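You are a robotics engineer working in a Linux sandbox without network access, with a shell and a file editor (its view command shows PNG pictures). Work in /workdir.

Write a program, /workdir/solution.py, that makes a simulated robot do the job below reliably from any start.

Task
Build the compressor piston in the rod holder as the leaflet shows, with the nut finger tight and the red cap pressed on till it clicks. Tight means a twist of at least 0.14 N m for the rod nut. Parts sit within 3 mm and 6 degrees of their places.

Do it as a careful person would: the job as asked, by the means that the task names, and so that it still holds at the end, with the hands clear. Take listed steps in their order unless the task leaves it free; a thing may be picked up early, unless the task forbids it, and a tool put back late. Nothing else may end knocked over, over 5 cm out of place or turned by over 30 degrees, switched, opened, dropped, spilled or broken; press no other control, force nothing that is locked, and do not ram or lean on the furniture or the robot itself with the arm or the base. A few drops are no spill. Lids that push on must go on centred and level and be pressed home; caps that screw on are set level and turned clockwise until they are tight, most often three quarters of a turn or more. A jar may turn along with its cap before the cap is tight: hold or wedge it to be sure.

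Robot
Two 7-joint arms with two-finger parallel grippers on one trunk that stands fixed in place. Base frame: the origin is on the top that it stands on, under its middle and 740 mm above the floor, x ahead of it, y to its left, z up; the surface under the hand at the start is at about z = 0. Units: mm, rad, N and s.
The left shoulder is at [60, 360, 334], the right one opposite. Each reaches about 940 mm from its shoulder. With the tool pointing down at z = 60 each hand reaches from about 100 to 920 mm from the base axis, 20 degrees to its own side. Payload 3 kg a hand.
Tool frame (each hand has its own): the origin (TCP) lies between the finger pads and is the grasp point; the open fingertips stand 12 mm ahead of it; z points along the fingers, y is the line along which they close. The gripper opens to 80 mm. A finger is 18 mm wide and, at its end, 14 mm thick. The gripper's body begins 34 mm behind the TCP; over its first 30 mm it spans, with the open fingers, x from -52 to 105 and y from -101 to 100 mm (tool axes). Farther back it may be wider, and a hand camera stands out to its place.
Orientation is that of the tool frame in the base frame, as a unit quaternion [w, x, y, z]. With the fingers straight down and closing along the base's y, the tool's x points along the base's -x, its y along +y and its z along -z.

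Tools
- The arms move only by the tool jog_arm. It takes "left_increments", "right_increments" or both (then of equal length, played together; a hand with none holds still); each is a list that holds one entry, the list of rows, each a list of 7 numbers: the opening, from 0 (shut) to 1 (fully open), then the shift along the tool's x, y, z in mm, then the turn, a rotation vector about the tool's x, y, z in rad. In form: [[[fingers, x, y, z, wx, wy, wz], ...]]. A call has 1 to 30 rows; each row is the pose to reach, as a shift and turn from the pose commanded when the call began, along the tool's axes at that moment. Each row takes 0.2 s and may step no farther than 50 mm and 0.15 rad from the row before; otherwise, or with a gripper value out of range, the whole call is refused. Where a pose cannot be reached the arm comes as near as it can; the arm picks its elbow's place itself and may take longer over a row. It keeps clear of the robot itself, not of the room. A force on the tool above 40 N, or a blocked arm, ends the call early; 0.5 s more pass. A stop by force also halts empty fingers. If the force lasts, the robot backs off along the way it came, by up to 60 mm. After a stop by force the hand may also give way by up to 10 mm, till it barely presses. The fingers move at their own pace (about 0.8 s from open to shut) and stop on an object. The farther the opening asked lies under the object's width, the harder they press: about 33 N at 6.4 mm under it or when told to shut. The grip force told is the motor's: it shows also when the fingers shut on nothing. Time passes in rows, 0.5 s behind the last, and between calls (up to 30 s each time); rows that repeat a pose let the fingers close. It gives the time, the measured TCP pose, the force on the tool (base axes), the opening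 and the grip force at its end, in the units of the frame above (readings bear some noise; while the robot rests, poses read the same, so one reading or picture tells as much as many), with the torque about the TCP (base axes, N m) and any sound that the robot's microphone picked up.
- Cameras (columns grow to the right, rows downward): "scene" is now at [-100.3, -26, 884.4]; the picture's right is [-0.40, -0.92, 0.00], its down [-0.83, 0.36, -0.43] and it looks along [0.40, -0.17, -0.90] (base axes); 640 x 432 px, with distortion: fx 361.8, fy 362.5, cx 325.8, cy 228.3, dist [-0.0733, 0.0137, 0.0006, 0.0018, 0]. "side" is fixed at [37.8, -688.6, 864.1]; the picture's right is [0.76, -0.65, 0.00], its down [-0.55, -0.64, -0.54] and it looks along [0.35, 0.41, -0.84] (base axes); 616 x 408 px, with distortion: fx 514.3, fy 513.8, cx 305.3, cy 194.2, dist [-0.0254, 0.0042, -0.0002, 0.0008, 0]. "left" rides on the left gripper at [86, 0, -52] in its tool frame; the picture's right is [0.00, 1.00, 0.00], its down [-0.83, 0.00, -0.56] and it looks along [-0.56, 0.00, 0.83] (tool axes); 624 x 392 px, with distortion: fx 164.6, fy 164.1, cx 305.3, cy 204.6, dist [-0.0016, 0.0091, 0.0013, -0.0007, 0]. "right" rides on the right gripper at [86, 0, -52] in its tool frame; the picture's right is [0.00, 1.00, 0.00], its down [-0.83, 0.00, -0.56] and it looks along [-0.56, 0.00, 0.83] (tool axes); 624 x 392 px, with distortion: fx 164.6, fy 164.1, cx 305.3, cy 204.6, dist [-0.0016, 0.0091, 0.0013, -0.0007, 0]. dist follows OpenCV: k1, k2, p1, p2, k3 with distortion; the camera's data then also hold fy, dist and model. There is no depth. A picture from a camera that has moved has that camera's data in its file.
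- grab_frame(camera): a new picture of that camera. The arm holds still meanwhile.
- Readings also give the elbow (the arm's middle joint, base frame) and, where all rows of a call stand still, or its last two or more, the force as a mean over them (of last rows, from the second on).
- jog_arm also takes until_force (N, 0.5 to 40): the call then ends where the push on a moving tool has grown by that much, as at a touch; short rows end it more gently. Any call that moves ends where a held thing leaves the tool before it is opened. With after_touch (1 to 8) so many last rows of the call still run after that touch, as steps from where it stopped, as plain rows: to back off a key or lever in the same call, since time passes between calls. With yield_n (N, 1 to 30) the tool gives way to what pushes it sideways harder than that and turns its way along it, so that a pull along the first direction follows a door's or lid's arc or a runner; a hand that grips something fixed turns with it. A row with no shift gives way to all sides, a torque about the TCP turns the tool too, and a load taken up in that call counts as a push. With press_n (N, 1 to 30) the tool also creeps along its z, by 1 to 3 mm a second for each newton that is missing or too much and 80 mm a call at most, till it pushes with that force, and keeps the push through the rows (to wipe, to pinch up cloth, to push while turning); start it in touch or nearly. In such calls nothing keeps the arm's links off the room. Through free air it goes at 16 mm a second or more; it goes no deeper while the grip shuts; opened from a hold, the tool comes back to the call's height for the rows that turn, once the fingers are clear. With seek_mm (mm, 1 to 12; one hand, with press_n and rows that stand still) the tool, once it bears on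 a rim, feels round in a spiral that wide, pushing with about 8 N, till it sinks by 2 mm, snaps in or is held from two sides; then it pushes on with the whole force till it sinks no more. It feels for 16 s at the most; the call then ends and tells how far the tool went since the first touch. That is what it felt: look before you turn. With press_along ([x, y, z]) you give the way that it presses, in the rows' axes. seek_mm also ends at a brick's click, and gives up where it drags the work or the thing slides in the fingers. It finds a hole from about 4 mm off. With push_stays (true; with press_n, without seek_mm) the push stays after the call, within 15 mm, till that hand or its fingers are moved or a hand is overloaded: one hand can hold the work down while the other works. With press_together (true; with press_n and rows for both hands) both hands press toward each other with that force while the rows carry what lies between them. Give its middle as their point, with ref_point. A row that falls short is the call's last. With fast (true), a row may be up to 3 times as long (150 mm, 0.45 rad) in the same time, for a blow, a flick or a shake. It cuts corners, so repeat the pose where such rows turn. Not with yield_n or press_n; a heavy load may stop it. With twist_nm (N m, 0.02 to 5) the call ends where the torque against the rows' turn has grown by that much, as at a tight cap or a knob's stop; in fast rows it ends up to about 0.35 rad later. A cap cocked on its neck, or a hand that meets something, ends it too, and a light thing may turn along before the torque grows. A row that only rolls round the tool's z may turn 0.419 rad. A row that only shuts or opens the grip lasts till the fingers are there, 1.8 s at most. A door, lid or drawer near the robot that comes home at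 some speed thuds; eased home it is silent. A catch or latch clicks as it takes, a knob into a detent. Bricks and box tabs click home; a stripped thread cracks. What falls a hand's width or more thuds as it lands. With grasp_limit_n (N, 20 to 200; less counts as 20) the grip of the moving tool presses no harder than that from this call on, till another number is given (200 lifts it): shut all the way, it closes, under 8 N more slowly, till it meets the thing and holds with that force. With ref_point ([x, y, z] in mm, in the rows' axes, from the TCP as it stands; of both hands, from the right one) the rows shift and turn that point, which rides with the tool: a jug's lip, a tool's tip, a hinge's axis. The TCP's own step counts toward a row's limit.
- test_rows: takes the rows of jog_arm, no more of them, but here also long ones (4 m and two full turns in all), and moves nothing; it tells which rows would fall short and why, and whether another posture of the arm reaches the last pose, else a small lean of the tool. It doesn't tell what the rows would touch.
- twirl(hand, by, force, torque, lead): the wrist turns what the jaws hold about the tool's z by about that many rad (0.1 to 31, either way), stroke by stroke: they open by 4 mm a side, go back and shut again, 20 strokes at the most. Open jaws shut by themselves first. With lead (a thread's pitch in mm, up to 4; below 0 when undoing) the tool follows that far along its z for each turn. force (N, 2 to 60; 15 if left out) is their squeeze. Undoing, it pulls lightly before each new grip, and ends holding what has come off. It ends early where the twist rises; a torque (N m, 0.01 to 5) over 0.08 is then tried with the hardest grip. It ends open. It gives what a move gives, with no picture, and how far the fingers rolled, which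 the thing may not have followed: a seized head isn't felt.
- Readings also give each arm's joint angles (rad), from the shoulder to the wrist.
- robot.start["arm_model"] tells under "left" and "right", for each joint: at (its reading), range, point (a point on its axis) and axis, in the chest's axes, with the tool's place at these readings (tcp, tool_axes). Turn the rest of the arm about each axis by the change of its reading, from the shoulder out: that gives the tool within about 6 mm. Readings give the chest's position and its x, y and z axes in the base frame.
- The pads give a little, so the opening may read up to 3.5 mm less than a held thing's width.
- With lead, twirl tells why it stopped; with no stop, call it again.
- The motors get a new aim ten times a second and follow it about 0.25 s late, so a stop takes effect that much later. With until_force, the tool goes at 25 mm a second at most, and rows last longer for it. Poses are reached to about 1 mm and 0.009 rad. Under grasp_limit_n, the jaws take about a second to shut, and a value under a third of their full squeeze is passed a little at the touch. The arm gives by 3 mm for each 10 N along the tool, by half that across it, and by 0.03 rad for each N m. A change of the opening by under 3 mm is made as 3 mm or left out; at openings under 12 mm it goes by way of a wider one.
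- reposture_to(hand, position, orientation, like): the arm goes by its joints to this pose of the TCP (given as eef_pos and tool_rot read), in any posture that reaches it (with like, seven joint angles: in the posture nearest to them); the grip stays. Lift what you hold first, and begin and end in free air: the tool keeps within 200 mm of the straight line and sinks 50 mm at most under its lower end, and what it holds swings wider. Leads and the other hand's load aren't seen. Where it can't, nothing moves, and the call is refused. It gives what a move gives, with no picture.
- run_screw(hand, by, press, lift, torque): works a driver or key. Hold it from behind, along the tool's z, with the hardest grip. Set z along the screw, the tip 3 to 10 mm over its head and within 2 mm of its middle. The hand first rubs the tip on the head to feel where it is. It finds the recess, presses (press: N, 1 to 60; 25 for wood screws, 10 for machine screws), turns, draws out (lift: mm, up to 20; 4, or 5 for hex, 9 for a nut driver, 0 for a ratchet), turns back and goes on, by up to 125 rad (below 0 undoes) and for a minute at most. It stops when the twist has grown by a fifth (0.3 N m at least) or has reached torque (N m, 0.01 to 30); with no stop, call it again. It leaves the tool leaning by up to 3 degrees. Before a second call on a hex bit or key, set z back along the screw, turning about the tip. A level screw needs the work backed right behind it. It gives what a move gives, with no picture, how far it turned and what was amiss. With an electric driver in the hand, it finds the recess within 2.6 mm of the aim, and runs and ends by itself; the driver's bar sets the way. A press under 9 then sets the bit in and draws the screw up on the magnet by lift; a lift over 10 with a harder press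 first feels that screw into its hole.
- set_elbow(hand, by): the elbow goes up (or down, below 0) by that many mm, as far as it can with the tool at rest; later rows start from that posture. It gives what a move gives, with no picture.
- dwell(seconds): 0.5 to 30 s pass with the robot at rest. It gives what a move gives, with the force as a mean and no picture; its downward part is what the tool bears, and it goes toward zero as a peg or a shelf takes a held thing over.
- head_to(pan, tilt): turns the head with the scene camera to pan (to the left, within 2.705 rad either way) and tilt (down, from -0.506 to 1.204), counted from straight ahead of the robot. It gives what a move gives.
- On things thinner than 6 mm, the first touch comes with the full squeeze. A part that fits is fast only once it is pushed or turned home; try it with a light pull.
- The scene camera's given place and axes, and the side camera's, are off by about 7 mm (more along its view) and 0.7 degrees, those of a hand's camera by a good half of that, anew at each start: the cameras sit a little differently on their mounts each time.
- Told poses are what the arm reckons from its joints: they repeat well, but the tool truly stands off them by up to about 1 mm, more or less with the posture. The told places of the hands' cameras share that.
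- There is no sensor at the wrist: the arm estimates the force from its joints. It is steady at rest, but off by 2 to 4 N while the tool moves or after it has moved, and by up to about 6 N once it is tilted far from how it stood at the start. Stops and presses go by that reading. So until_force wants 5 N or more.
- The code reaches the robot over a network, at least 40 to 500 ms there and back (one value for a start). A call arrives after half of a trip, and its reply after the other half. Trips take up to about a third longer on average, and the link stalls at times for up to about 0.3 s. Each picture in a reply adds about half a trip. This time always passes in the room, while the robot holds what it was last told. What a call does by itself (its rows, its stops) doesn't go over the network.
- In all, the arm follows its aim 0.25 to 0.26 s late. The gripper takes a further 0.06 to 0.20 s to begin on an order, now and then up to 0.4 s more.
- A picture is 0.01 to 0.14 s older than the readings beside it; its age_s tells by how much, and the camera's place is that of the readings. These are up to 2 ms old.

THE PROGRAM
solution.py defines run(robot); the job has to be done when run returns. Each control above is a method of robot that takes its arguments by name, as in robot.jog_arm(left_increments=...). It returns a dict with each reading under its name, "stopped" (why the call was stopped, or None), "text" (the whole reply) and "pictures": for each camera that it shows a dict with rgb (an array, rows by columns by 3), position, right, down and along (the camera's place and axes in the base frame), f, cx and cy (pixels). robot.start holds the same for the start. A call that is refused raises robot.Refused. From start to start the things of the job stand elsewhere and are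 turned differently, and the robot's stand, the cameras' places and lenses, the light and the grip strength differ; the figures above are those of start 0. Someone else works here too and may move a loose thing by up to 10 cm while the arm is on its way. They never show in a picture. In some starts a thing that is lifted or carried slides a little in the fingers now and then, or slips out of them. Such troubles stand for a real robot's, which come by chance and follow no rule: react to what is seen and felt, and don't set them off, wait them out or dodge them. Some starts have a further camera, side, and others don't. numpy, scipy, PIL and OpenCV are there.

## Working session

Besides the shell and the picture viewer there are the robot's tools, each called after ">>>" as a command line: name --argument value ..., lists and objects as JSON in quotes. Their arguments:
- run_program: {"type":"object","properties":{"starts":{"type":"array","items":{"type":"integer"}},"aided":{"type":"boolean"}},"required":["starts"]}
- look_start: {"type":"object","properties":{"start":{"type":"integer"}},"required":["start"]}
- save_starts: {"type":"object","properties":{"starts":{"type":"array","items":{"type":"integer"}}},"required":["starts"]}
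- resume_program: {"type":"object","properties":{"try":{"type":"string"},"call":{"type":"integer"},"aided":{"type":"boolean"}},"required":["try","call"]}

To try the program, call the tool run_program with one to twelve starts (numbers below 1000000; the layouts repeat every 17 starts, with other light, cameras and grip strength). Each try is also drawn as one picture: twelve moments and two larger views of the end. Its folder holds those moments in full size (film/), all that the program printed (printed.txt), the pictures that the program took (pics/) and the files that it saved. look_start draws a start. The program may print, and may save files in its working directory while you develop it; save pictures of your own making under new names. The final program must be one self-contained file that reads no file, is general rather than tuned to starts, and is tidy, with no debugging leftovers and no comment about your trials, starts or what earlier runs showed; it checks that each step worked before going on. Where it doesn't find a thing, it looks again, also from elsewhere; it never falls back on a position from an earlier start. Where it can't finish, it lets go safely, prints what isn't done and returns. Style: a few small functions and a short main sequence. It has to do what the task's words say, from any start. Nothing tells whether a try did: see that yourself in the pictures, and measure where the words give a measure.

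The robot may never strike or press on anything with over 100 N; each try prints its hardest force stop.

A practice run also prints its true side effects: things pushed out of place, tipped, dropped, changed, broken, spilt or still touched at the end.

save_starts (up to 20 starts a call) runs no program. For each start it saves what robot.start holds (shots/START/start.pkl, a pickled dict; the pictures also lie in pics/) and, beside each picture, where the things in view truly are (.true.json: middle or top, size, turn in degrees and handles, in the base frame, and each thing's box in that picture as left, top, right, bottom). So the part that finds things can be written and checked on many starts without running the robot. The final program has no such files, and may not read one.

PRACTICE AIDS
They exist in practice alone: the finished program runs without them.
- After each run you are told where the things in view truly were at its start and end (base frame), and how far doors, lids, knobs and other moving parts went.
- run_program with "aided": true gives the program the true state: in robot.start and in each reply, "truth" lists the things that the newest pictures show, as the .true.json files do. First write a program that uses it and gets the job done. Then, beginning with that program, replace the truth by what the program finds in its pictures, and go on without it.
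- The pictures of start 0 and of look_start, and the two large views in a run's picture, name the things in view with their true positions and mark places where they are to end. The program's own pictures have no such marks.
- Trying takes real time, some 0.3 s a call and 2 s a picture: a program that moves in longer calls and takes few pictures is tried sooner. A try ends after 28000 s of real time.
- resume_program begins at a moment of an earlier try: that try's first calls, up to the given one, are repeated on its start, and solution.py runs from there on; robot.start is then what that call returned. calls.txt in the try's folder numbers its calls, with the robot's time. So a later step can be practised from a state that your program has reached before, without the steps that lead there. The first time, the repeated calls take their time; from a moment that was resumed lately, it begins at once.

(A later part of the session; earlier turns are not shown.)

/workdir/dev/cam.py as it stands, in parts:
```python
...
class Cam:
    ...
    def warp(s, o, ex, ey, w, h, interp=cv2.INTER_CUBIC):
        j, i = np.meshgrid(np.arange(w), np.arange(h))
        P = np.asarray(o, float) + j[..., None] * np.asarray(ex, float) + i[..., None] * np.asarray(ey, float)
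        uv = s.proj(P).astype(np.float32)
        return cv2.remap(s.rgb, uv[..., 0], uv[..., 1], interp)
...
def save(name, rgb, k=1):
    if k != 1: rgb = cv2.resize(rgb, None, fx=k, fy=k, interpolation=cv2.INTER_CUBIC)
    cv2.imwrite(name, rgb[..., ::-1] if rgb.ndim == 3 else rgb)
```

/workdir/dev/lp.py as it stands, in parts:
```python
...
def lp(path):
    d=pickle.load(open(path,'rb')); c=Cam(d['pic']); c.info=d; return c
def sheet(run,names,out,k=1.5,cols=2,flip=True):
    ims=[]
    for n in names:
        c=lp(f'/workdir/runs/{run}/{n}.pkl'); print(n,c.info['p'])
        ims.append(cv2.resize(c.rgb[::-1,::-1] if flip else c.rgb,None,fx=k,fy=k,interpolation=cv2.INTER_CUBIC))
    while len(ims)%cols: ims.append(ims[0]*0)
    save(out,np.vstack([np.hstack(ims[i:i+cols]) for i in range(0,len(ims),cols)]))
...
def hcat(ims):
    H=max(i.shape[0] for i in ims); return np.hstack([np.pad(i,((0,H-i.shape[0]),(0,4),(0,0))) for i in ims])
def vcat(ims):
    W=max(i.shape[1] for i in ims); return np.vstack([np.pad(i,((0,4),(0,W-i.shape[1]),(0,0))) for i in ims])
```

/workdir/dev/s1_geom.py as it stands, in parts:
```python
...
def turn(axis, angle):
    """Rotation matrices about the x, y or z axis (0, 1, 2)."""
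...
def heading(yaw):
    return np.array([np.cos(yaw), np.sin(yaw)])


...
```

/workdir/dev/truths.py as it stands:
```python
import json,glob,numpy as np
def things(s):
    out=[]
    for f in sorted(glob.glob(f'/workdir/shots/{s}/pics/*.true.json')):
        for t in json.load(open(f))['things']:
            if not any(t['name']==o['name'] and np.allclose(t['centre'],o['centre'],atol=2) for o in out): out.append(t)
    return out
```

View /workdir/v/a.png

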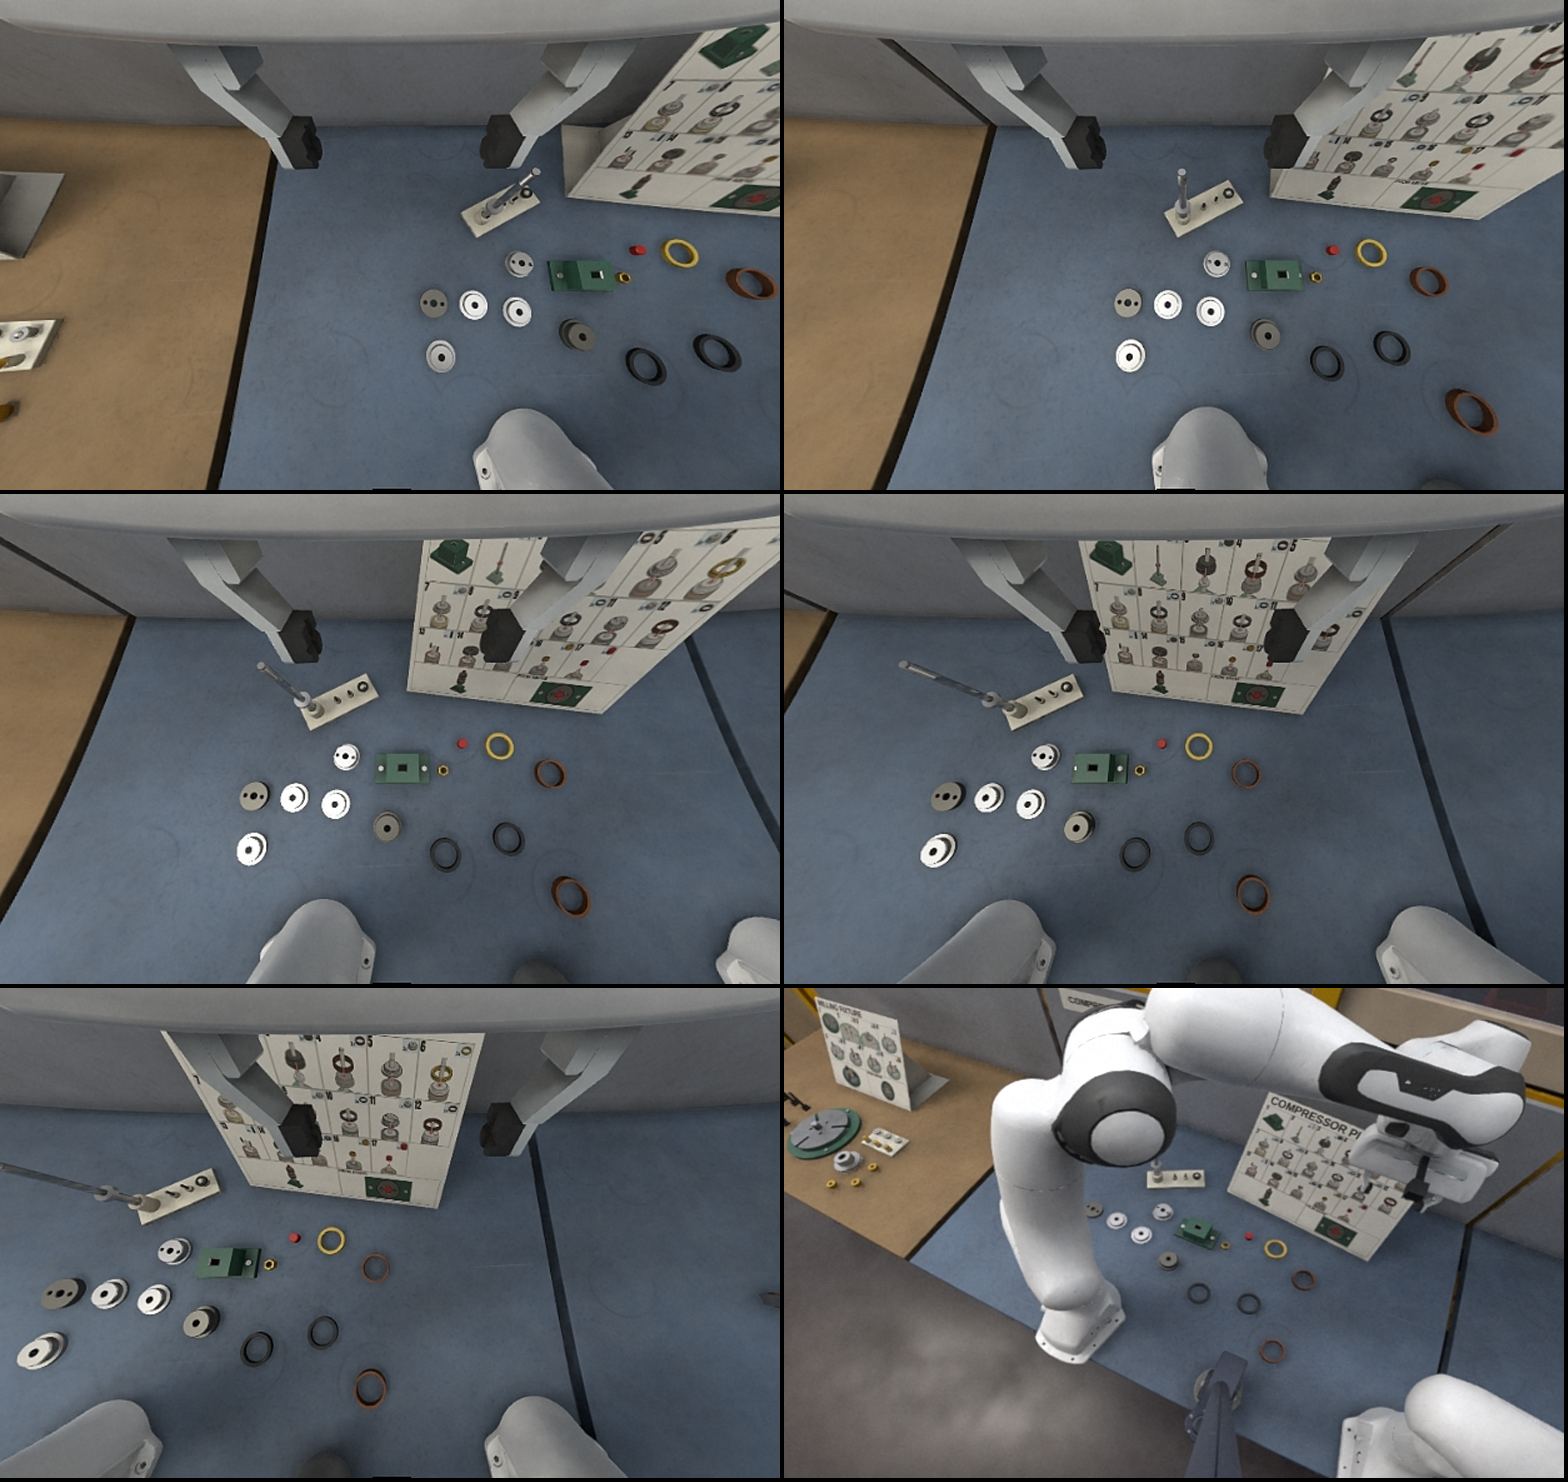

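>>> run_program --starts '[29,30,31,32,33]' --aided true

```text
start 29: the program ran to its end; ended at 26 s after 21 calls; force stops 0; side effects: none; picture: runs/020_start29/film.png
truly, at the start (base frame, mm): piston rod middle [416.0, 442.0, 103.0], turned -69.0 degrees; bottom plate middle [258.0, 259.0, 10.0], turned -64.0 degrees; rider band middle [150.0, -8.0, 6.0], turned -97.0 degrees; ring carrier middle [170.0, 260.0, 7.0], turned -77.0 degrees; scraper ring middle [381.0, -2.0, 4.0], turned -130.0 degrees; ring carrier middle [185.0, 430.0, 7.0], turned -104.0 degrees; sealing ring middle [225.0, 135.0, 4.0], turned -92.0 degrees; ring carrier middle [217.0, 531.0, 7.0], turned -83.0 degrees; sealing ring middle [255.0, 9.0, 4.0], turned -87.0 degrees; band carrier middle [318.0, 375.0, 9.0], turned -79.0 degrees; rider band middle [341.0, -111.0, 6.0], turned -106.0 degrees; dowel pin middle [434.0, 395.0, 21.0], turned -69.0 degrees; dowel pin middle [445.0, 367.0, 21.0], turned -69.0 degrees; top plate middle [314.0, 493.0, 5.0], turned -63.0 degrees; rod washer middle [457.0, 337.0, 20.0], turned -69.0 degrees; rod nut middle [469.0, 231.0, 6.0], turned -64.0 degrees
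truly, at the end (base frame, mm): piston rod middle [416.0, 442.0, 103.0], turned -69.0 degrees; bottom plate middle [258.0, 259.0, 10.0], turned -64.0 degrees; rider band middle [150.0, -8.0, 6.0], turned -97.0 degrees; ring carrier middle [170.0, 260.0, 7.0], turned -77.0 degrees; scraper ring middle [381.0, -2.0, 4.0], turned -130.0 degrees; ring carrier middle [185.0, 430.0, 7.0], turned -104.0 degrees; sealing ring middle [225.0, 135.0, 4.0], turned -92.0 degrees; ring carrier middle [217.0, 531.0, 7.0], turned -83.0 degrees; sealing ring middle [255.0, 9.0, 4.0], turned -87.0 degrees; band carrier middle [318.0, 375.0, 9.0], turned -79.0 degrees; rider band middle [341.0, -111.0, 6.0], turned -106.0 degrees; dowel pin middle [434.0, 395.0, 21.0], turned -69.0 degrees; dowel pin middle [445.0, 367.0, 21.0], turned -69.0 degrees; top plate middle [314.0, 493.0, 5.0], turned -63.0 degrees; rod washer middle [457.0, 337.0, 20.0], turned -69.0 degrees; rod nut middle [469.0, 231.0, 6.0], turned -64.0 degrees
robot time 24.9 calls 21 cpu 0

start 30: the program ran to its end; ended at 24 s after 21 calls; force stops 0; side effects: none; picture: runs/020_start30/film.png
truly, at the start (base frame, mm): piston rod middle [453.0, 444.0, 103.0], turned -86.0 degrees; bottom plate middle [313.0, 344.0, 10.0], turned -90.0 degrees; rider band middle [148.0, -66.0, 6.0], turned -52.0 degrees; ring carrier middle [265.0, 200.0, 7.0], turned -119.0 degrees; scraper ring middle [359.0, -6.0, 4.0], turned -86.0 degrees; ring carrier middle [204.0, 337.0, 7.0], turned -72.0 degrees; sealing ring middle [165.0, 234.0, 4.0], turned -92.0 degrees; ring carrier middle [208.0, 452.0, 7.0], turned -74.0 degrees; sealing ring middle [198.0, 109.0, 4.0], turned -75.0 degrees;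 band carrier middle [351.0, 429.0, 9.0], turned -96.0 degrees; rider band middle [274.0, -114.0, 6.0], turned -104.0 degrees; top plate middle [231.0, 538.0, 5.0], turned -123.0 degrees; rod washer middle [460.0, 332.0, 20.0], turned -86.0 degrees; rod nut middle [336.0, 85.0, 6.0], turned -53.0 degrees; thread cap middle [299.0, 130.0, 7.0], turned -55.0 degrees; leaflet middle [572.0, 29.0, 133.0], turned -94.0 degrees
truly, at the end (base frame, mm): piston rod middle [453.0, 444.0, 103.0], turned -86.0 degrees; bottom plate middle [313.0, 344.0, 10.0], turned -90.0 degrees; rider band middle [148.0, -66.0, 6.0], turned -52.0 degrees; ring carrier middle [265.0, 200.0, 7.0], turned -119.0 degrees; scraper ring middle [359.0, -6.0, 4.0], turned -86.0 degrees; ring carrier middle [204.0, 337.0, 7.0], turned -72.0 degrees; sealing ring middle [165.0, 234.0, 4.0], turned -92.0 degrees; ring carrier middle [208.0, 452.0, 7.0], turned -74.0 degrees; sealing ring middle [198.0, 109.0, 4.0], turned -75.0 degrees; band carrier middle [351.0, 429.0, 9.0], turned -96.0 degrees; rider band middle [274.0, -114.0, 6.0], turned -104.0 degrees; top plate middle [231.0, 538.0, 5.0], turned -123.0 degrees; rod washer middle [460.0, 332.0, 20.0], turned -86.0 degrees; rod nut middle [336.0, 85.0, 6.0], turned -53.0 degrees; thread cap middle [299.0, 130.0, 7.0], turned -55.0 degrees; leaflet middle [572.0, 29.0, 133.0], turned -94.0 degrees
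robot time 23.6 calls 21 cpu 0

start 31: the program ran to its end; ended at 20 s after 20 calls; force stops 0; side effects: none; picture: runs/020_start31/film.png
truly, at the start (base frame, mm): piston rod middle [488.0, 76.0, 103.0], turned -94.0 degrees; bottom plate middle [231.0, -169.0, 10.0], turned -68.0 degrees; rider band middle [222.0, -479.0, 6.0], turned -120.0 degrees; ring carrier middle [243.0, -68.0, 7.0], turned -101.0 degrees; scraper ring middle [397.0, -393.0, 4.0], turned -106.0 degrees; ring carrier middle [136.0, -66.0, 7.0], turned -80.0 degrees; sealing ring middle [192.0, -260.0, 4.0], turned -71.0 degrees; ring carrier middle [212.0, 50.0, 7.0], turned -59.0 degrees; sealing ring middle [300.0, -370.0, 4.0], turned -69.0 degrees; band carrier middle [338.0, 9.0, 9.0], turned -60.0 degrees; rider band middle [396.0, -490.0, 6.0], turned -99.0 degrees; dowel pin middle [485.0, 26.0, 21.0], turned -94.0 degrees; dowel pin middle [483.0, -4.0, 21.0], turned -94.0 degrees; top plate middle [306.0, 146.0, 5.0], turned -109.0 degrees; rod washer middle [481.0, -36.0, 20.0], turned -94.0 degrees; rod nut middle [294.0, -225.0, 6.0], turned -84.0 degrees
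truly, at the end (base frame, mm): piston rod middle [488.0, 76.0, 103.0], turned -94.0 degrees; bottom plate middle [231.0, -169.0, 10.0], turned -68.0 degrees; rider band middle [222.0, -479.0, 6.0], turned -120.0 degrees; ring carrier middle [243.0, -68.0, 7.0], turned -101.0 degrees; scraper ring middle [397.0, -393.0, 4.0], turned -106.0 degrees; ring carrier middle [136.0, -66.0, 7.0], turned -80.0 degrees; sealing ring middle [192.0, -260.0, 4.0], turned -71.0 degrees; ring carrier middle [212.0, 50.0, 7.0], turned -59.0 degrees; sealing ring middle [300.0, -370.0, 4.0], turned -69.0 degrees; band carrier middle [338.0, 9.0, 9.0], turned -60.0 degrees; rider band middle [396.0, -490.0, 6.0], turned -99.0 degrees; dowel pin middle [485.0, 26.0, 21.0], turned -94.0 degrees; dowel pin middle [483.0, -4.0, 21.0], turned -94.0 degrees; top plate middle [306.0, 146.0, 5.0], turned -109.0 degrees; rod washer middle [481.0, -36.0, 20.0], turned -94.0 degrees; rod nut middle [294.0, -225.0, 6.0], turned -84.0 degrees
robot time 19.5 calls 20 cpu 0

start 32: the program ran to its end; ended at 22 s after 21 calls; force stops 0; side effects: none; picture: runs/020_start32/film.png
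truly, at the start (base frame, mm): piston rod middle [494.0, 346.0, 103.0], turned -85.0 degrees; bottom plate middle [401.0, 328.0, 10.0], turned -80.0 degrees; rider band middle [164.0, -68.0, 6.0], turned -117.0 degrees; ring carrier middle [212.0, 251.0, 7.0], turned -61.0 degrees; scraper ring middle [430.0, -3.0, 4.0], turned -65.0 degrees; ring carrier middle [238.0, 412.0, 7.0], turned -54.0 degrees; sealing ring middle [205.0, 160.0, 4.0], turned -75.0 degrees; ring carrier middle [222.0, 556.0, 7.0], turned -85.0 degrees; sealing ring middle [176.0, 36.0, 4.0], turned -107.0 degrees; band carrier middle [431.0, 452.0, 9.0], turned -122.0 degrees; rider band middle [274.0, -97.0, 6.0], turned -98.0 degrees; dowel pin middle [499.0, 296.0, 21.0], turned -85.0 degrees; dowel pin middle [502.0, 266.0, 21.0], turned -85.0 degrees; top plate middle [338.0, 511.0, 5.0], turned -118.0 degrees; rod washer middle [505.0, 234.0, 20.0], turned -85.0 degrees; rod nut middle [363.0, 75.0, 6.0], turned -99.0 degrees
truly, at the end (base frame, mm): piston rod middle [494.0, 346.0, 103.0], turned -85.0 degrees; bottom plate middle [401.0, 328.0, 10.0], turned -80.0 degrees; rider band middle [164.0, -68.0, 6.0], turned -117.0 degrees; ring carrier middle [212.0, 251.0, 7.0], turned -61.0 degrees; scraper ring middle [430.0, -3.0, 4.0], turned -65.0 degrees; ring carrier middle [238.0, 412.0, 7.0], turned -54.0 degrees; sealing ring middle [205.0, 160.0, 4.0], turned -75.0 degrees; ring carrier middle [222.0, 556.0, 7.0], turned -85.0 degrees; sealing ring middle [176.0, 36.0, 4.0], turned -107.0 degrees; band carrier middle [431.0, 452.0, 9.0], turned -122.0 degrees; rider band middle [274.0, -97.0, 6.0], turned -98.0 degrees; top plate middle [338.0, 511.0, 5.0], turned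 -118.0 degrees; rod washer middle [505.0, 234.0, 20.0], turned -85.0 degrees; rod nut middle [363.0, 75.0, 6.0], turned -99.0 degrees; thread cap middle [458.0, 117.0, 7.0], turned -83.0 degrees; leaflet middle [593.0, -73.0, 133.0], turned -91.0 degrees
robot time 22.1 calls 21 cpu 0

start 33: the program ran to its end; ended at 25 s after 21 calls; force stops 0; side effects: none; picture: runs/020_start33/film.png
truly, at the start (base frame, mm): piston rod middle [513.0, 340.0, 103.0], turned -99.0 degrees; bottom plate middle [368.0, 343.0, 10.0], turned -70.0 degrees; rider band middle [145.0, -30.0, 6.0], turned -65.0 degrees; ring carrier middle [226.0, 244.0, 7.0], turned -105.0 degrees; scraper ring middle [389.0, 12.0, 4.0], turned -97.0 degrees; ring carrier middle [276.0, 393.0, 7.0], turned -121.0 degrees; sealing ring middle [263.0, 97.0, 4.0], turned -61.0 degrees; sealing ring middle [176.0, 92.0, 4.0], turned -85.0 degrees; band carrier middle [405.0, 427.0, 9.0], turned -97.0 degrees; rider band middle [337.0, -96.0, 6.0], turned -107.0 degrees; dowel pin middle [505.0, 290.0, 21.0], turned -99.0 degrees; dowel pin middle [501.0, 261.0, 21.0], turned -99.0 degrees; top plate middle [330.0, 538.0, 5.0], turned -80.0 degrees; rod washer middle [495.0, 229.0, 20.0], turned -99.0 degrees; rod nut middle [305.0, 167.0, 6.0], turned -79.0 degrees; thread cap middle [363.0, 97.0, 7.0], turned -82.0 degrees
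truly, at the end (base frame, mm): piston rod middle [513.0, 340.0, 103.0], turned -99.0 degrees; bottom plate middle [368.0, 343.0, 10.0], turned -70.0 degrees; rider band middle [145.0, -30.0, 6.0], turned -65.0 degrees; ring carrier middle [226.0, 244.0, 7.0], turned -105.0 degrees; scraper ring middle [389.0, 12.0, 4.0], turned -97.0 degrees; ring carrier middle [276.0, 393.0, 7.0], turned -121.0 degrees; sealing ring middle [263.0, 97.0, 4.0], turned -61.0 degrees; ring carrier middle [118.0, 463.0, 7.0], turned -93.0 degrees; sealing ring middle [176.0, 92.0, 4.0], turned -85.0 degrees; band carrier middle [405.0, 427.0, 9.0], turned -97.0 degrees; rider band middle [337.0, -96.0, 6.0], turned -107.0 degrees; top plate middle [330.0, 538.0, 5.0], turned -80.0 degrees; rod washer middle [495.0, 229.0, 20.0], turned -99.0 degrees; rod nut middle [305.0, 167.0, 6.0], turned -79.0 degrees; thread cap middle [363.0, 97.0, 7.0], turned -82.0 degrees; leaflet middle [557.0, -70.0, 133.0], turned -95.0 degrees
robot time 24.6 calls 21 cpu 0
```

```bash
cd /workdir; cat > /tmp/t.py <<'E'
from lp import *
import glob
ims=[]
for d in sorted(glob.glob('runs/019_start*')):
    fs=sorted(glob.glob(d+'/p0*.pkl')); c=lp(fs[3]); y0=c.c[1]
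    im=c.warp([640,y0+400,5],[0,-2,0],[-2,0,0],400,280).astype(np.float32)
    med=np.median(im[100:].reshape(-1,3),0); print(d[-2:],med, np.percentile(im[100:240,:,1],[10,90]))
    ims.append(np.clip(im/med*[80,100,125],0,255).astype(np.uint8))
save('v/a.png',vcat([hcat(ims[i:i+4]) for i in range(0,12,4)]))
E
dev/py /tmp/t.py
```

```text
17 [113. 120. 135.] [100. 135.]
18 [ 82.  92. 102.] [ 77. 115.]
19 [ 97. 106. 119.] [ 92. 122.]
20 [ 86.  93. 104.] [ 81. 109.]
21 [108. 116. 125.] [100. 131.]
22 [ 92. 104. 121.] [ 86. 117.]
23 [ 97. 110. 134.] [ 97. 127.]
24 [102. 111. 124.] [ 94. 131.]
25 [79. 88. 95.] [ 72. 111.]
26 [104. 116. 126.] [ 98. 138.]
27 [ 92. 102. 114.] [ 88. 125.]
28 [100. 104. 110.] [ 88. 123.]
```

View /workdir/v/a.png

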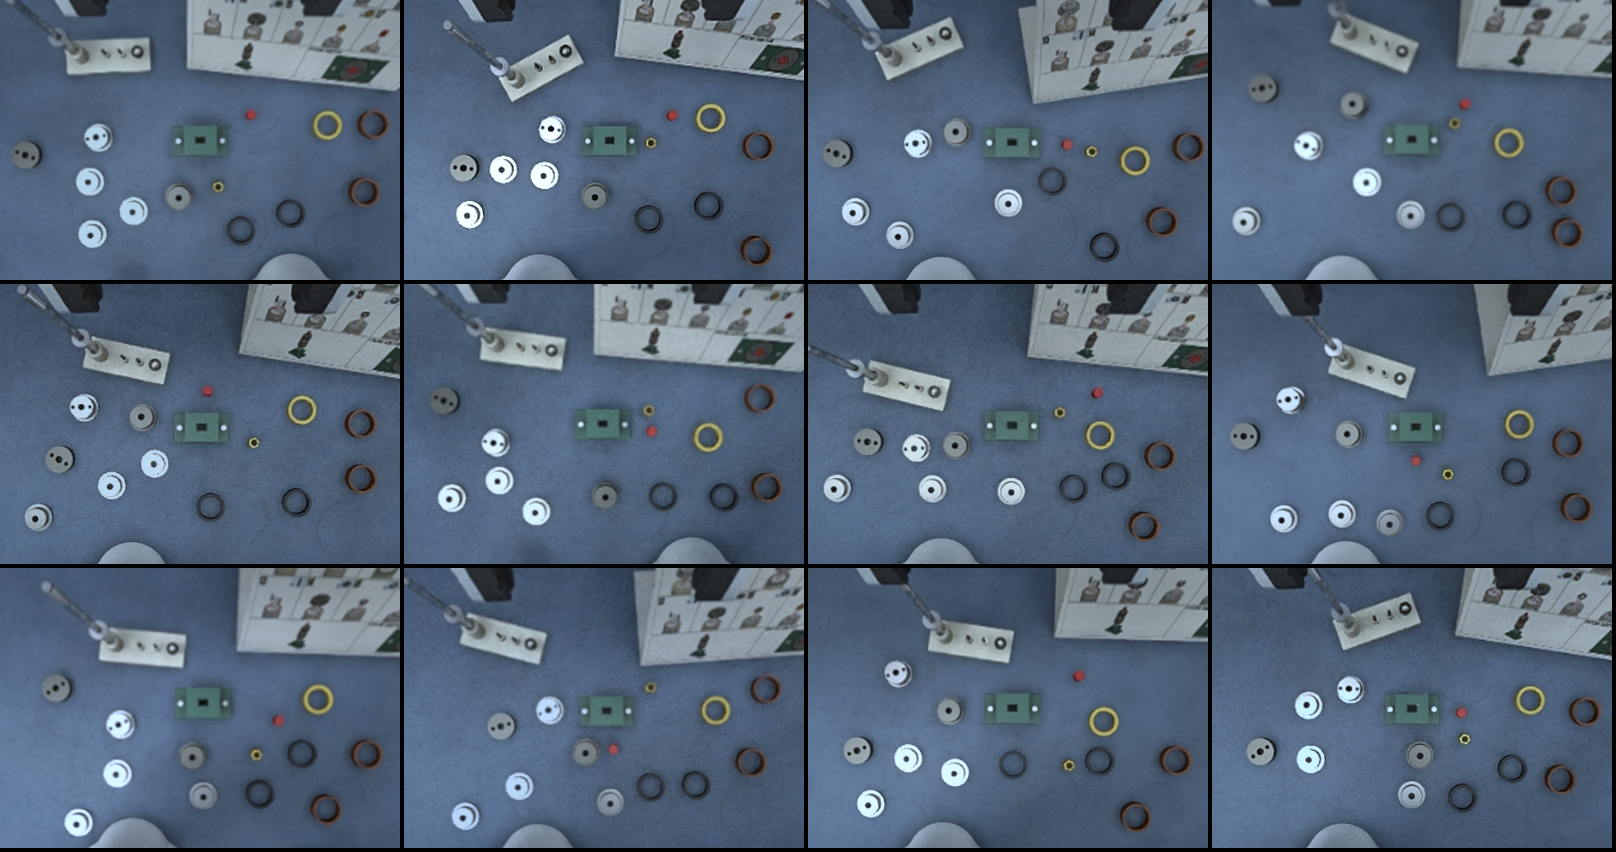

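```bash
cd /workdir; cat > dev/surv.py <<'E'
from lp import *
import glob
def survey_runs():
    for d in sorted(glob.glob('/workdir/runs/019_start*')+glob.glob('/workdir/runs/020_start*')):
        cs=[lp(f) for f in sorted(glob.glob(d+'/p0*.pkl'))]; T=[]
        for t in [t for c in cs for t in (c.info['truth'] or [])]+things(int(d[-2:])%17):
            if not any(t['name']==o['name'] and np.allclose(t['centre'],o['centre'],atol=2) for o in T): T.append(t)
        yield int(d[-2:]),cs,T
from truths import things
E
cat > /tmp/t.py <<'E'
from surv import *
from collections import defaultdict
S=defaultdict(list)
for s,cs,T in survey_runs():
    print(s,[(t['name'],t['centre'],t['yaw'],t['size']) for t in T if t['name'] in('leaflet','rod holder') or 'rack' in t['name']], 'cap' if any('cap' in t['name'] for t in T) else '')
    for c in cs[1:6]:
        im=c.warp([500,c.c[1]+300,5],[0,-2,0],[-2,0,0],300,200).astype(np.float32); med=np.median(im.reshape(-1,3),0)
        for t in T:
            if t['size'][0]>60 or abs(t['centre'][1]-c.c[1])>130 or t['centre'][2]>15: continue
            x,y=t['centre'][:2]; z=t['foot_top_z'][1]
            p=np.log((c.warp([x+60,y+60,z],[0,-1,0],[-1,0,0],121,121).astype(np.float32)+8)/(med+8)); p-=np.median(p.reshape(-1,3),0).mean()
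            ri,ro={'rider band':(23.5,28),'scraper ring':(22,28),'sealing ring':(22,28),'rod nut':(6,10),'thread cap':(0,8)}.get(t['name'],(9,21))
            j,i=np.meshgrid(np.arange(-ro-6,ro+7),np.arange(-ro-6,ro+7)); r=np.hypot(i,j); k=((r>=ri)&(r<=ro)).astype(np.float32); k/=k.sum()
            m=cv2.filter2D(p,-1,k); o=cv2.filter2D(np.abs(p).sum(2),-1,k)[50:71,50:71]; a,b=np.unravel_index(o.argmax(),o.shape); v=m[50+a,50+b]
            S[t['name']].append([v.mean(),v[0]-v[2],v[1]-(v[0]+v[2])/2,10-a,10-b])
        S['table'].append(np.percentile(np.log((im+8)/(med+8))@np.array([[1/3,1,-.5],[1/3,0,1],[1/3,-1,-.5]]),[15,85],axis=(0,1)).ravel()[[0,3,1,4,2,5]])
np.set_printoptions(precision=2,suppress=True,linewidth=200)
for k,v in S.items(): v=np.array(v); print(k,len(v),'min',v.min(0),'med',np.median(v,0),'max',v.max(0))
E
dev/py /tmp/t.py
```

```text
17 [] cap
18 [] 
19 [] cap
20 [] 
21 [] 
22 [] cap
23 [] 
24 [] 
25 [] cap
26 [] 
27 [] 
28 [('leaflet', [571.0, -89.0, 133.0], -99.0, [420.0, 193.0, 265.0])] cap
29 [] 
30 [('leaflet', [572.0, 29.0, 133.0], -94.0, [420.0, 193.0, 265.0])] cap
31 [] 
32 [] 
33 [] cap
rider band 49 min [-0.83  0.34 -0.07 -9.   -8.  ] med [-0.39  0.52 -0.05  1.   -1.  ] max [-0.18  0.75 -0.04 10.   10.  ]
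scraper ring 25 min [  0.29   0.69   0.15 -10.    -6.  ] med [ 0.33  0.73  0.16 -3.    0.  ] max [0.41 0.78 0.18 9.   7.  ]
table 85 min [-0.19  0.06 -0.05  0.01 -0.02  0.  ] med [-0.11  0.09 -0.02  0.05 -0.01  0.01] max [-0.06  0.2  -0.01  0.23 -0.    0.02]
sealing ring 49 min [-0.64  0.09 -0.02 -9.   -7.  ] med [-0.5   0.13 -0.01  1.    0.  ] max [-0.41  0.15  0.   10.    8.  ]
thread cap 13 min [-0.19  0.85 -0.43 -9.   -8.  ] med [-0.11  0.97 -0.36 -3.    1.  ] max [-0.03  1.12 -0.32  9.    9.  ]
bottom plate 26 min [ -0.21   0.23   0.01 -10.   -10.  ] med [-0.07  0.27  0.02 -1.5  -8.  ] max [ 0.34  0.33  0.03 10.   10.  ]
rod nut 28 min [ -0.36   0.43   0.06 -10.    -8.  ] med [-0.21  0.63  0.13 -2.   -1.  ] max [ 0.35  0.82  0.2   9.   10.  ]
ring carrier 69 min [ -0.14   0.12  -0.01 -10.    -8.  ] med [ 0.54  0.24  0.01 -2.    1.  ] max [ 0.83  0.34  0.02 10.   10.  ]
band carrier 24 min [  0.39   0.15  -0.01 -10.    -5.  ] med [ 0.66  0.23  0.01 -2.5   0.5 ] max [0.89 0.34 0.02 8.   9.  ]
top plate 25 min [ -0.16   0.22   0.01 -10.   -10.  ] med [0.03 0.28 0.02 0.   0.  ] max [ 0.24  0.32  0.03 10.   10.  ]
```

```bash
cd /workdir; cat > /tmp/t.py <<'E'
from lp import *
sheet('003_start0',['holder0','holder1','rod0','rod1','rod2','pins0'],'v/a.png',k=1.3)
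E
dev/py /tmp/t.py; ls runs/009_start0 | tr '\n' ' '; ls runs/008_start0 | tr '\n' ' '; ls runs/011_start0 | tr '\n' ' '
```

```text
holder0 [ 400.6 -182.4   90.2]
holder1 [ 440.2 -182.2   59.8]
rod0 [452.4  49.8 130. ]
rod1 [471.9  49.4 210. ]
rod2 [442.   50.   49.9]
pins0 [500.9 -71.9  59.6]
calls.txt film film.png log.txt p1_above.pkl p1_done.pkl p1_down.pkl p1_held.pkl p1_open.pkl p1_over.pkl p1_side.pkl p2_above.pkl p2_done.pkl p2_down.pkl p2_held.pkl p2_open.pkl p2_over.pkl p2_side.pkl p3_above.pkl p3_done.pkl p3_down.pkl p3_held.pkl p3_open.pkl p3_over.pkl p3_side.pkl p4_above.pkl p4_done.pkl p4_down.pkl p4_held.pkl p4_open.pkl p4_over.pkl p4_side.pkl pics printed.txt solution.py bottom plate_above.pkl bottom plate_done.pkl bottom plate_down.pkl bottom plate_held.pkl bottom plate_open.pkl bottom plate_over.pkl calls.txt film film.png gap.pkl log.txt pics printed.txt rider band_above.pkl rider band_done.pkl rider band_down.pkl rider band_held.pkl rider band_open.pkl rider band_over.pkl solution.py calls.txt film film.png log.txt p10_above.pkl p10_done.pkl p10_down.pkl p10_held.pkl p10_open.pkl p10_over.pkl p10_side.pkl p7_above.pkl p7_done.pkl p7_down.pkl p7_held.pkl p7_open.pkl p7_over.pkl p7_side.pkl p8_above.pkl p8_done.pkl p8_down.pkl p8_down2.pkl p8_held.pkl p8_open.pkl p8_over.pkl p8_side.pkl p9_above.pkl p9_done.pkl p9_down.pkl p9_held.pkl p9_open.pkl p9_over.pkl p9_side.pkl pics pin1_above.pkl pin1_done.pkl pin1_down.pkl pin1_held.pkl pin1_open.pkl pin1_over.pkl pin2_above.pkl pin2_done.pkl pin2_down.pkl pin2_held.pkl pin2_open.pkl pin2_over.pkl printed.txt solution.py 
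```

View /workdir/v/a.png

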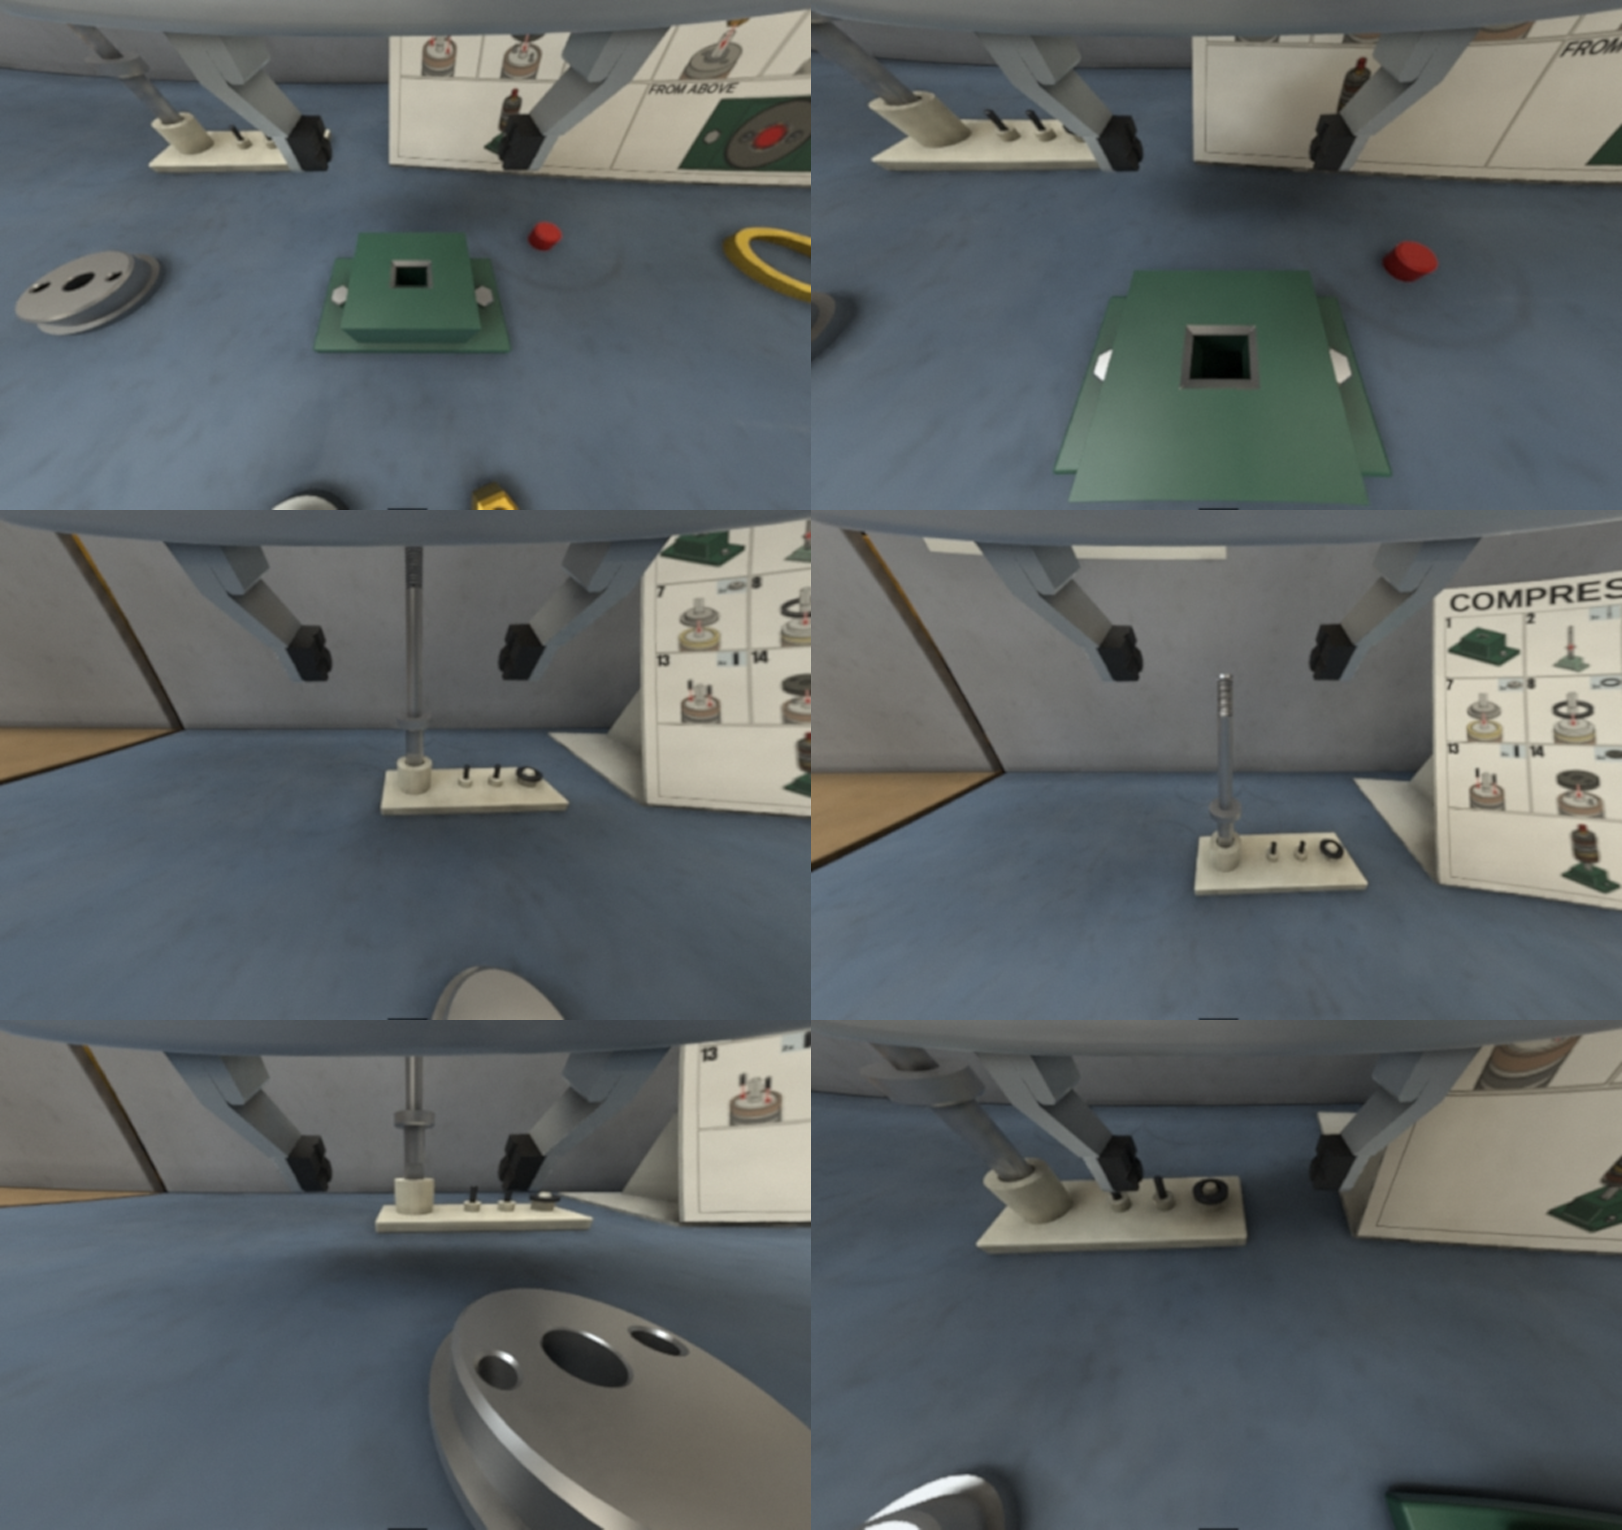

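```bash
cd /workdir; cat > dev/s2_vision.py <<'E'
# ---------------------------------------------------------------- the things

# A shape is a list of upright prisms, each solid or a hole. With 40 sides a prism is a cylinder.
Prism = namedtuple('Prism', 'bottom top length width sides x solid', defaults=(4, 0, True))


def disc(bottom, top, diameter, x=0, solid=True):
    return Prism(bottom, top, diameter, diameter, 40, x, solid)


def plate(flange, height, step, holes=False):
    bores = [disc(0, height, size, x, False) for size, x in ((13.5, 0), (7, -17), (7, 17))]
    return [disc(0, flange, 54), disc(flange, height, step), *bores[:3 if holes else 1]]


SHAPES = {
    'holder': [Prism(0, 9, 110, 62), Prism(9, 45, 61, 52.5), Prism(43, 45, 20.5, 15.7, solid=False)],
    'rack': [Prism(0, 8, 160, 50, x=56), disc(8, 36, 30), disc(8, 16, 12, 50), disc(8, 16, 12, 80), disc(8, 18, 20, 112)],
    'rod': [Prism(0, 35, 16, 11), disc(35, 63, 16), disc(63, 70, 30), disc(70, 185, 12)],
    'bottom plate': plate(8, 20, 46),
    'ring carrier': plate(5, 13.5, 42),
    'band carrier': plate(5, 17, 46, True),
    'top plate': plate(10, 10, 54, True)[:1] + plate(10, 10, 54, True)[2:],
    'rider band': [disc(0, 12, 56), disc(0, 12, 47, solid=False)],
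    'scraper ring': [disc(0, 8, 56), disc(0, 8, 43.5, solid=False)],
    'sealing ring': [disc(0, 8, 56), disc(0, 8, 43.5, solid=False)],
    'dowel pin': [disc(0, 21, 6)],
    'washer': [disc(0, 4, 24), disc(0, 4, 13, solid=False)],
    'nut': [Prism(0, 12, 19, 19, 6), disc(0, 12, 12, solid=False)],
    'cap': [disc(0, 14, 19)],
}


def is_inside(shape, points):
    filled = np.zeros(points.shape[:-1], bool)
    for p in shape:
        flat = (points[..., :2] - [p.x, 0]) / [p.length / 2, p.width / 2]
        reach = (flat @ heading(np.arange(p.sides) * 2 * np.pi / p.sides)).max(-1)
        within = (reach < (0.99 if p.solid else 1.01)) & (points[..., 2] > p.bottom) & (points[..., 2] < p.top)
        filled = filled | within if p.solid else filled & ~within
    return filled


def visible_edges(shape, eye):
    """Short pieces of the edges and outlines that can be seen from a point, in the shape's own frame."""
    pieces = []
    for p in shape:
        angles = (np.arange(p.sides + 1) - 0.5) * 2 * np.pi / p.sides
        rim = [p.x, 0] + heading(angles).T / np.cos(np.pi / p.sides) * [p.length / 2, p.width / 2]
        lines = [(np.r_[a, z], np.r_[b, z]) for z in (p.bottom, p.top) for a, b in zip(rim, rim[1:])]
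        if p.sides == 40 and p.length < 28:
            lines = lines[::2 if p.length > 9 else 4]
        if p.solid:
            bearings = np.angle((rim - eye[:2]) @ [1, 1j] / (([p.x, 0] - eye[:2]) @ [1, 1j]))
            lines += [(np.r_[c, p.bottom], np.r_[c, p.top]) for c in rim[[bearings.argmin(), bearings.argmax()]]]
        for a, b in lines:
            ends = np.linspace(a, b, int(np.linalg.norm(b - a) / 5) + 2)
            pieces += zip(ends, ends[1:])
    pieces = np.array(pieces)
    middles = pieces.mean(1, keepdims=True)
    rays = (eye - middles) / np.linalg.norm(eye - middles, axis=-1, keepdims=True)
    return pieces[~is_inside(shape, middles + rays * np.geomspace(0.6, 150, 24)[:, None]).any(1)]


def placed(points, where):
    """Points of a shape that stands at (x, y, z, yaw)."""
    return points @ turn(2, where[3]).T + where[:3]


# ---------------------------------------------------------------- seeing

def sample(image, pixels):
    """An image's values at pixels given as column + i row; zero outside it."""
    flat = pixels.reshape(len(pixels), -1)
    values = cv2.remap(image, flat.real.astype(np.float32), flat.imag.astype(np.float32), cv2.INTER_LINEAR)
    return values.reshape(pixels.shape + image.shape[2:])


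class Picture:
    def __init__(self, data, mount):
        """`mount` is the camera's shift and turn from where it is told to be; it may be refined later."""
        self.data, self.mount = data, mount
        self.origin = np.array(data['position'], float)
        self.axes = np.array([data['right'], data['down'], data['along']], float)
        rgb = cv2.GaussianBlur(data['rgb'].astype(np.float32), (0, 0), 0.6)
        slopes = cv2.Scharr(rgb, -1, 1, 0, scale=1 / 32) + 1j * cv2.Scharr(rgb, -1, 0, 1, scale=1 / 32)
        edges = (slopes ** 2).sum(-1)
        edges /= cv2.dilate(np.abs(edges), np.ones((3, 3))) + 15
        self.edges = np.dstack([edges.real, edges.imag])
        colours = np.log(rgb + 8) @ np.float32([[1 / 3, 1, -0.5], [1 / 3, 0, 1], [1 / 3, -1, -0.5]])
        table = colours[..., 1] < np.percentile(colours[..., 1], 40)
        self.colours = colours - np.median(colours[table], 0)  # light, warm and green, compared with the table

    def project(self, points, mount=None):
        mount = self.mount if mount is None else mount
        seen = ((points - self.origin) @ self.axes.T - mount[:3]) @ Rotation.from_rotvec(mount[3:]).as_matrix()
        spot = (seen[..., 0] + 1j * seen[..., 1]) / np.maximum(seen[..., 2], 1)
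        k1, k2, p1, p2, k3 = self.data.get('dist', np.zeros(5))
        r2, skew = np.abs(spot) ** 2, p2 + 1j * p1
        spot = spot * (1 + r2 * (k1 + r2 * (k2 + r2 * k3))) + 2 * r2 * skew + spot ** 2 * np.conj(skew)
        column = self.data['cx'] + self.data['f'] * spot.real
        return column + 1j * (self.data['cy'] + self.data.get('fy', self.data['f']) * spot.imag)

    def match(self, pieces, span):
        """Slide these edges by up to `span` pixels to where the picture shows them, then each one on its own."""
        ends = self.project(pieces)
        spots, across = ends.mean(1)[:, None], 1j * np.sign(np.diff(ends) + 1e-9)

        def strength(pixels):
            return (sample(self.edges, pixels) @ [1, 1j] * np.conj(across) ** 2).real

        steps = np.arange(-span, span + 1)
        shifts = (steps + 1j * steps[:, None]).ravel()
        spots = spots + shifts[strength(spots + shifts).sum(0).argmax()]
        profile = strength(spots + across * np.arange(-2, 3))
        peak = (profile[:, 1:4] * [0.8, 1, 0.8]).argmax(1)
        before, top, after = (profile[np.arange(len(peak)), peak + k] for k in range(3))
        offset = peak - 1 + np.clip((after - before) / np.maximum(4 * top - 2 * before - 2 * after, 0.01), -1, 1)
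        return spots[:, 0] + across[:, 0] * offset, across[:, 0], np.clip(top, 0, 1)


E
cat > /tmp/t.py <<'E'
import numpy as np, scipy, cv2, sys
print(np.__version__, scipy.__version__, cv2.__version__, sys.version); print(np.sign(np.array([3+4j])))
E
dev/py /tmp/t.py
```

```text
2.3.5 1.16.1 4.12.0 3.13.15 (main, Aug  5 2026, 12:25:43) [GCC 15.3.0]
[0.6+0.8j]
```

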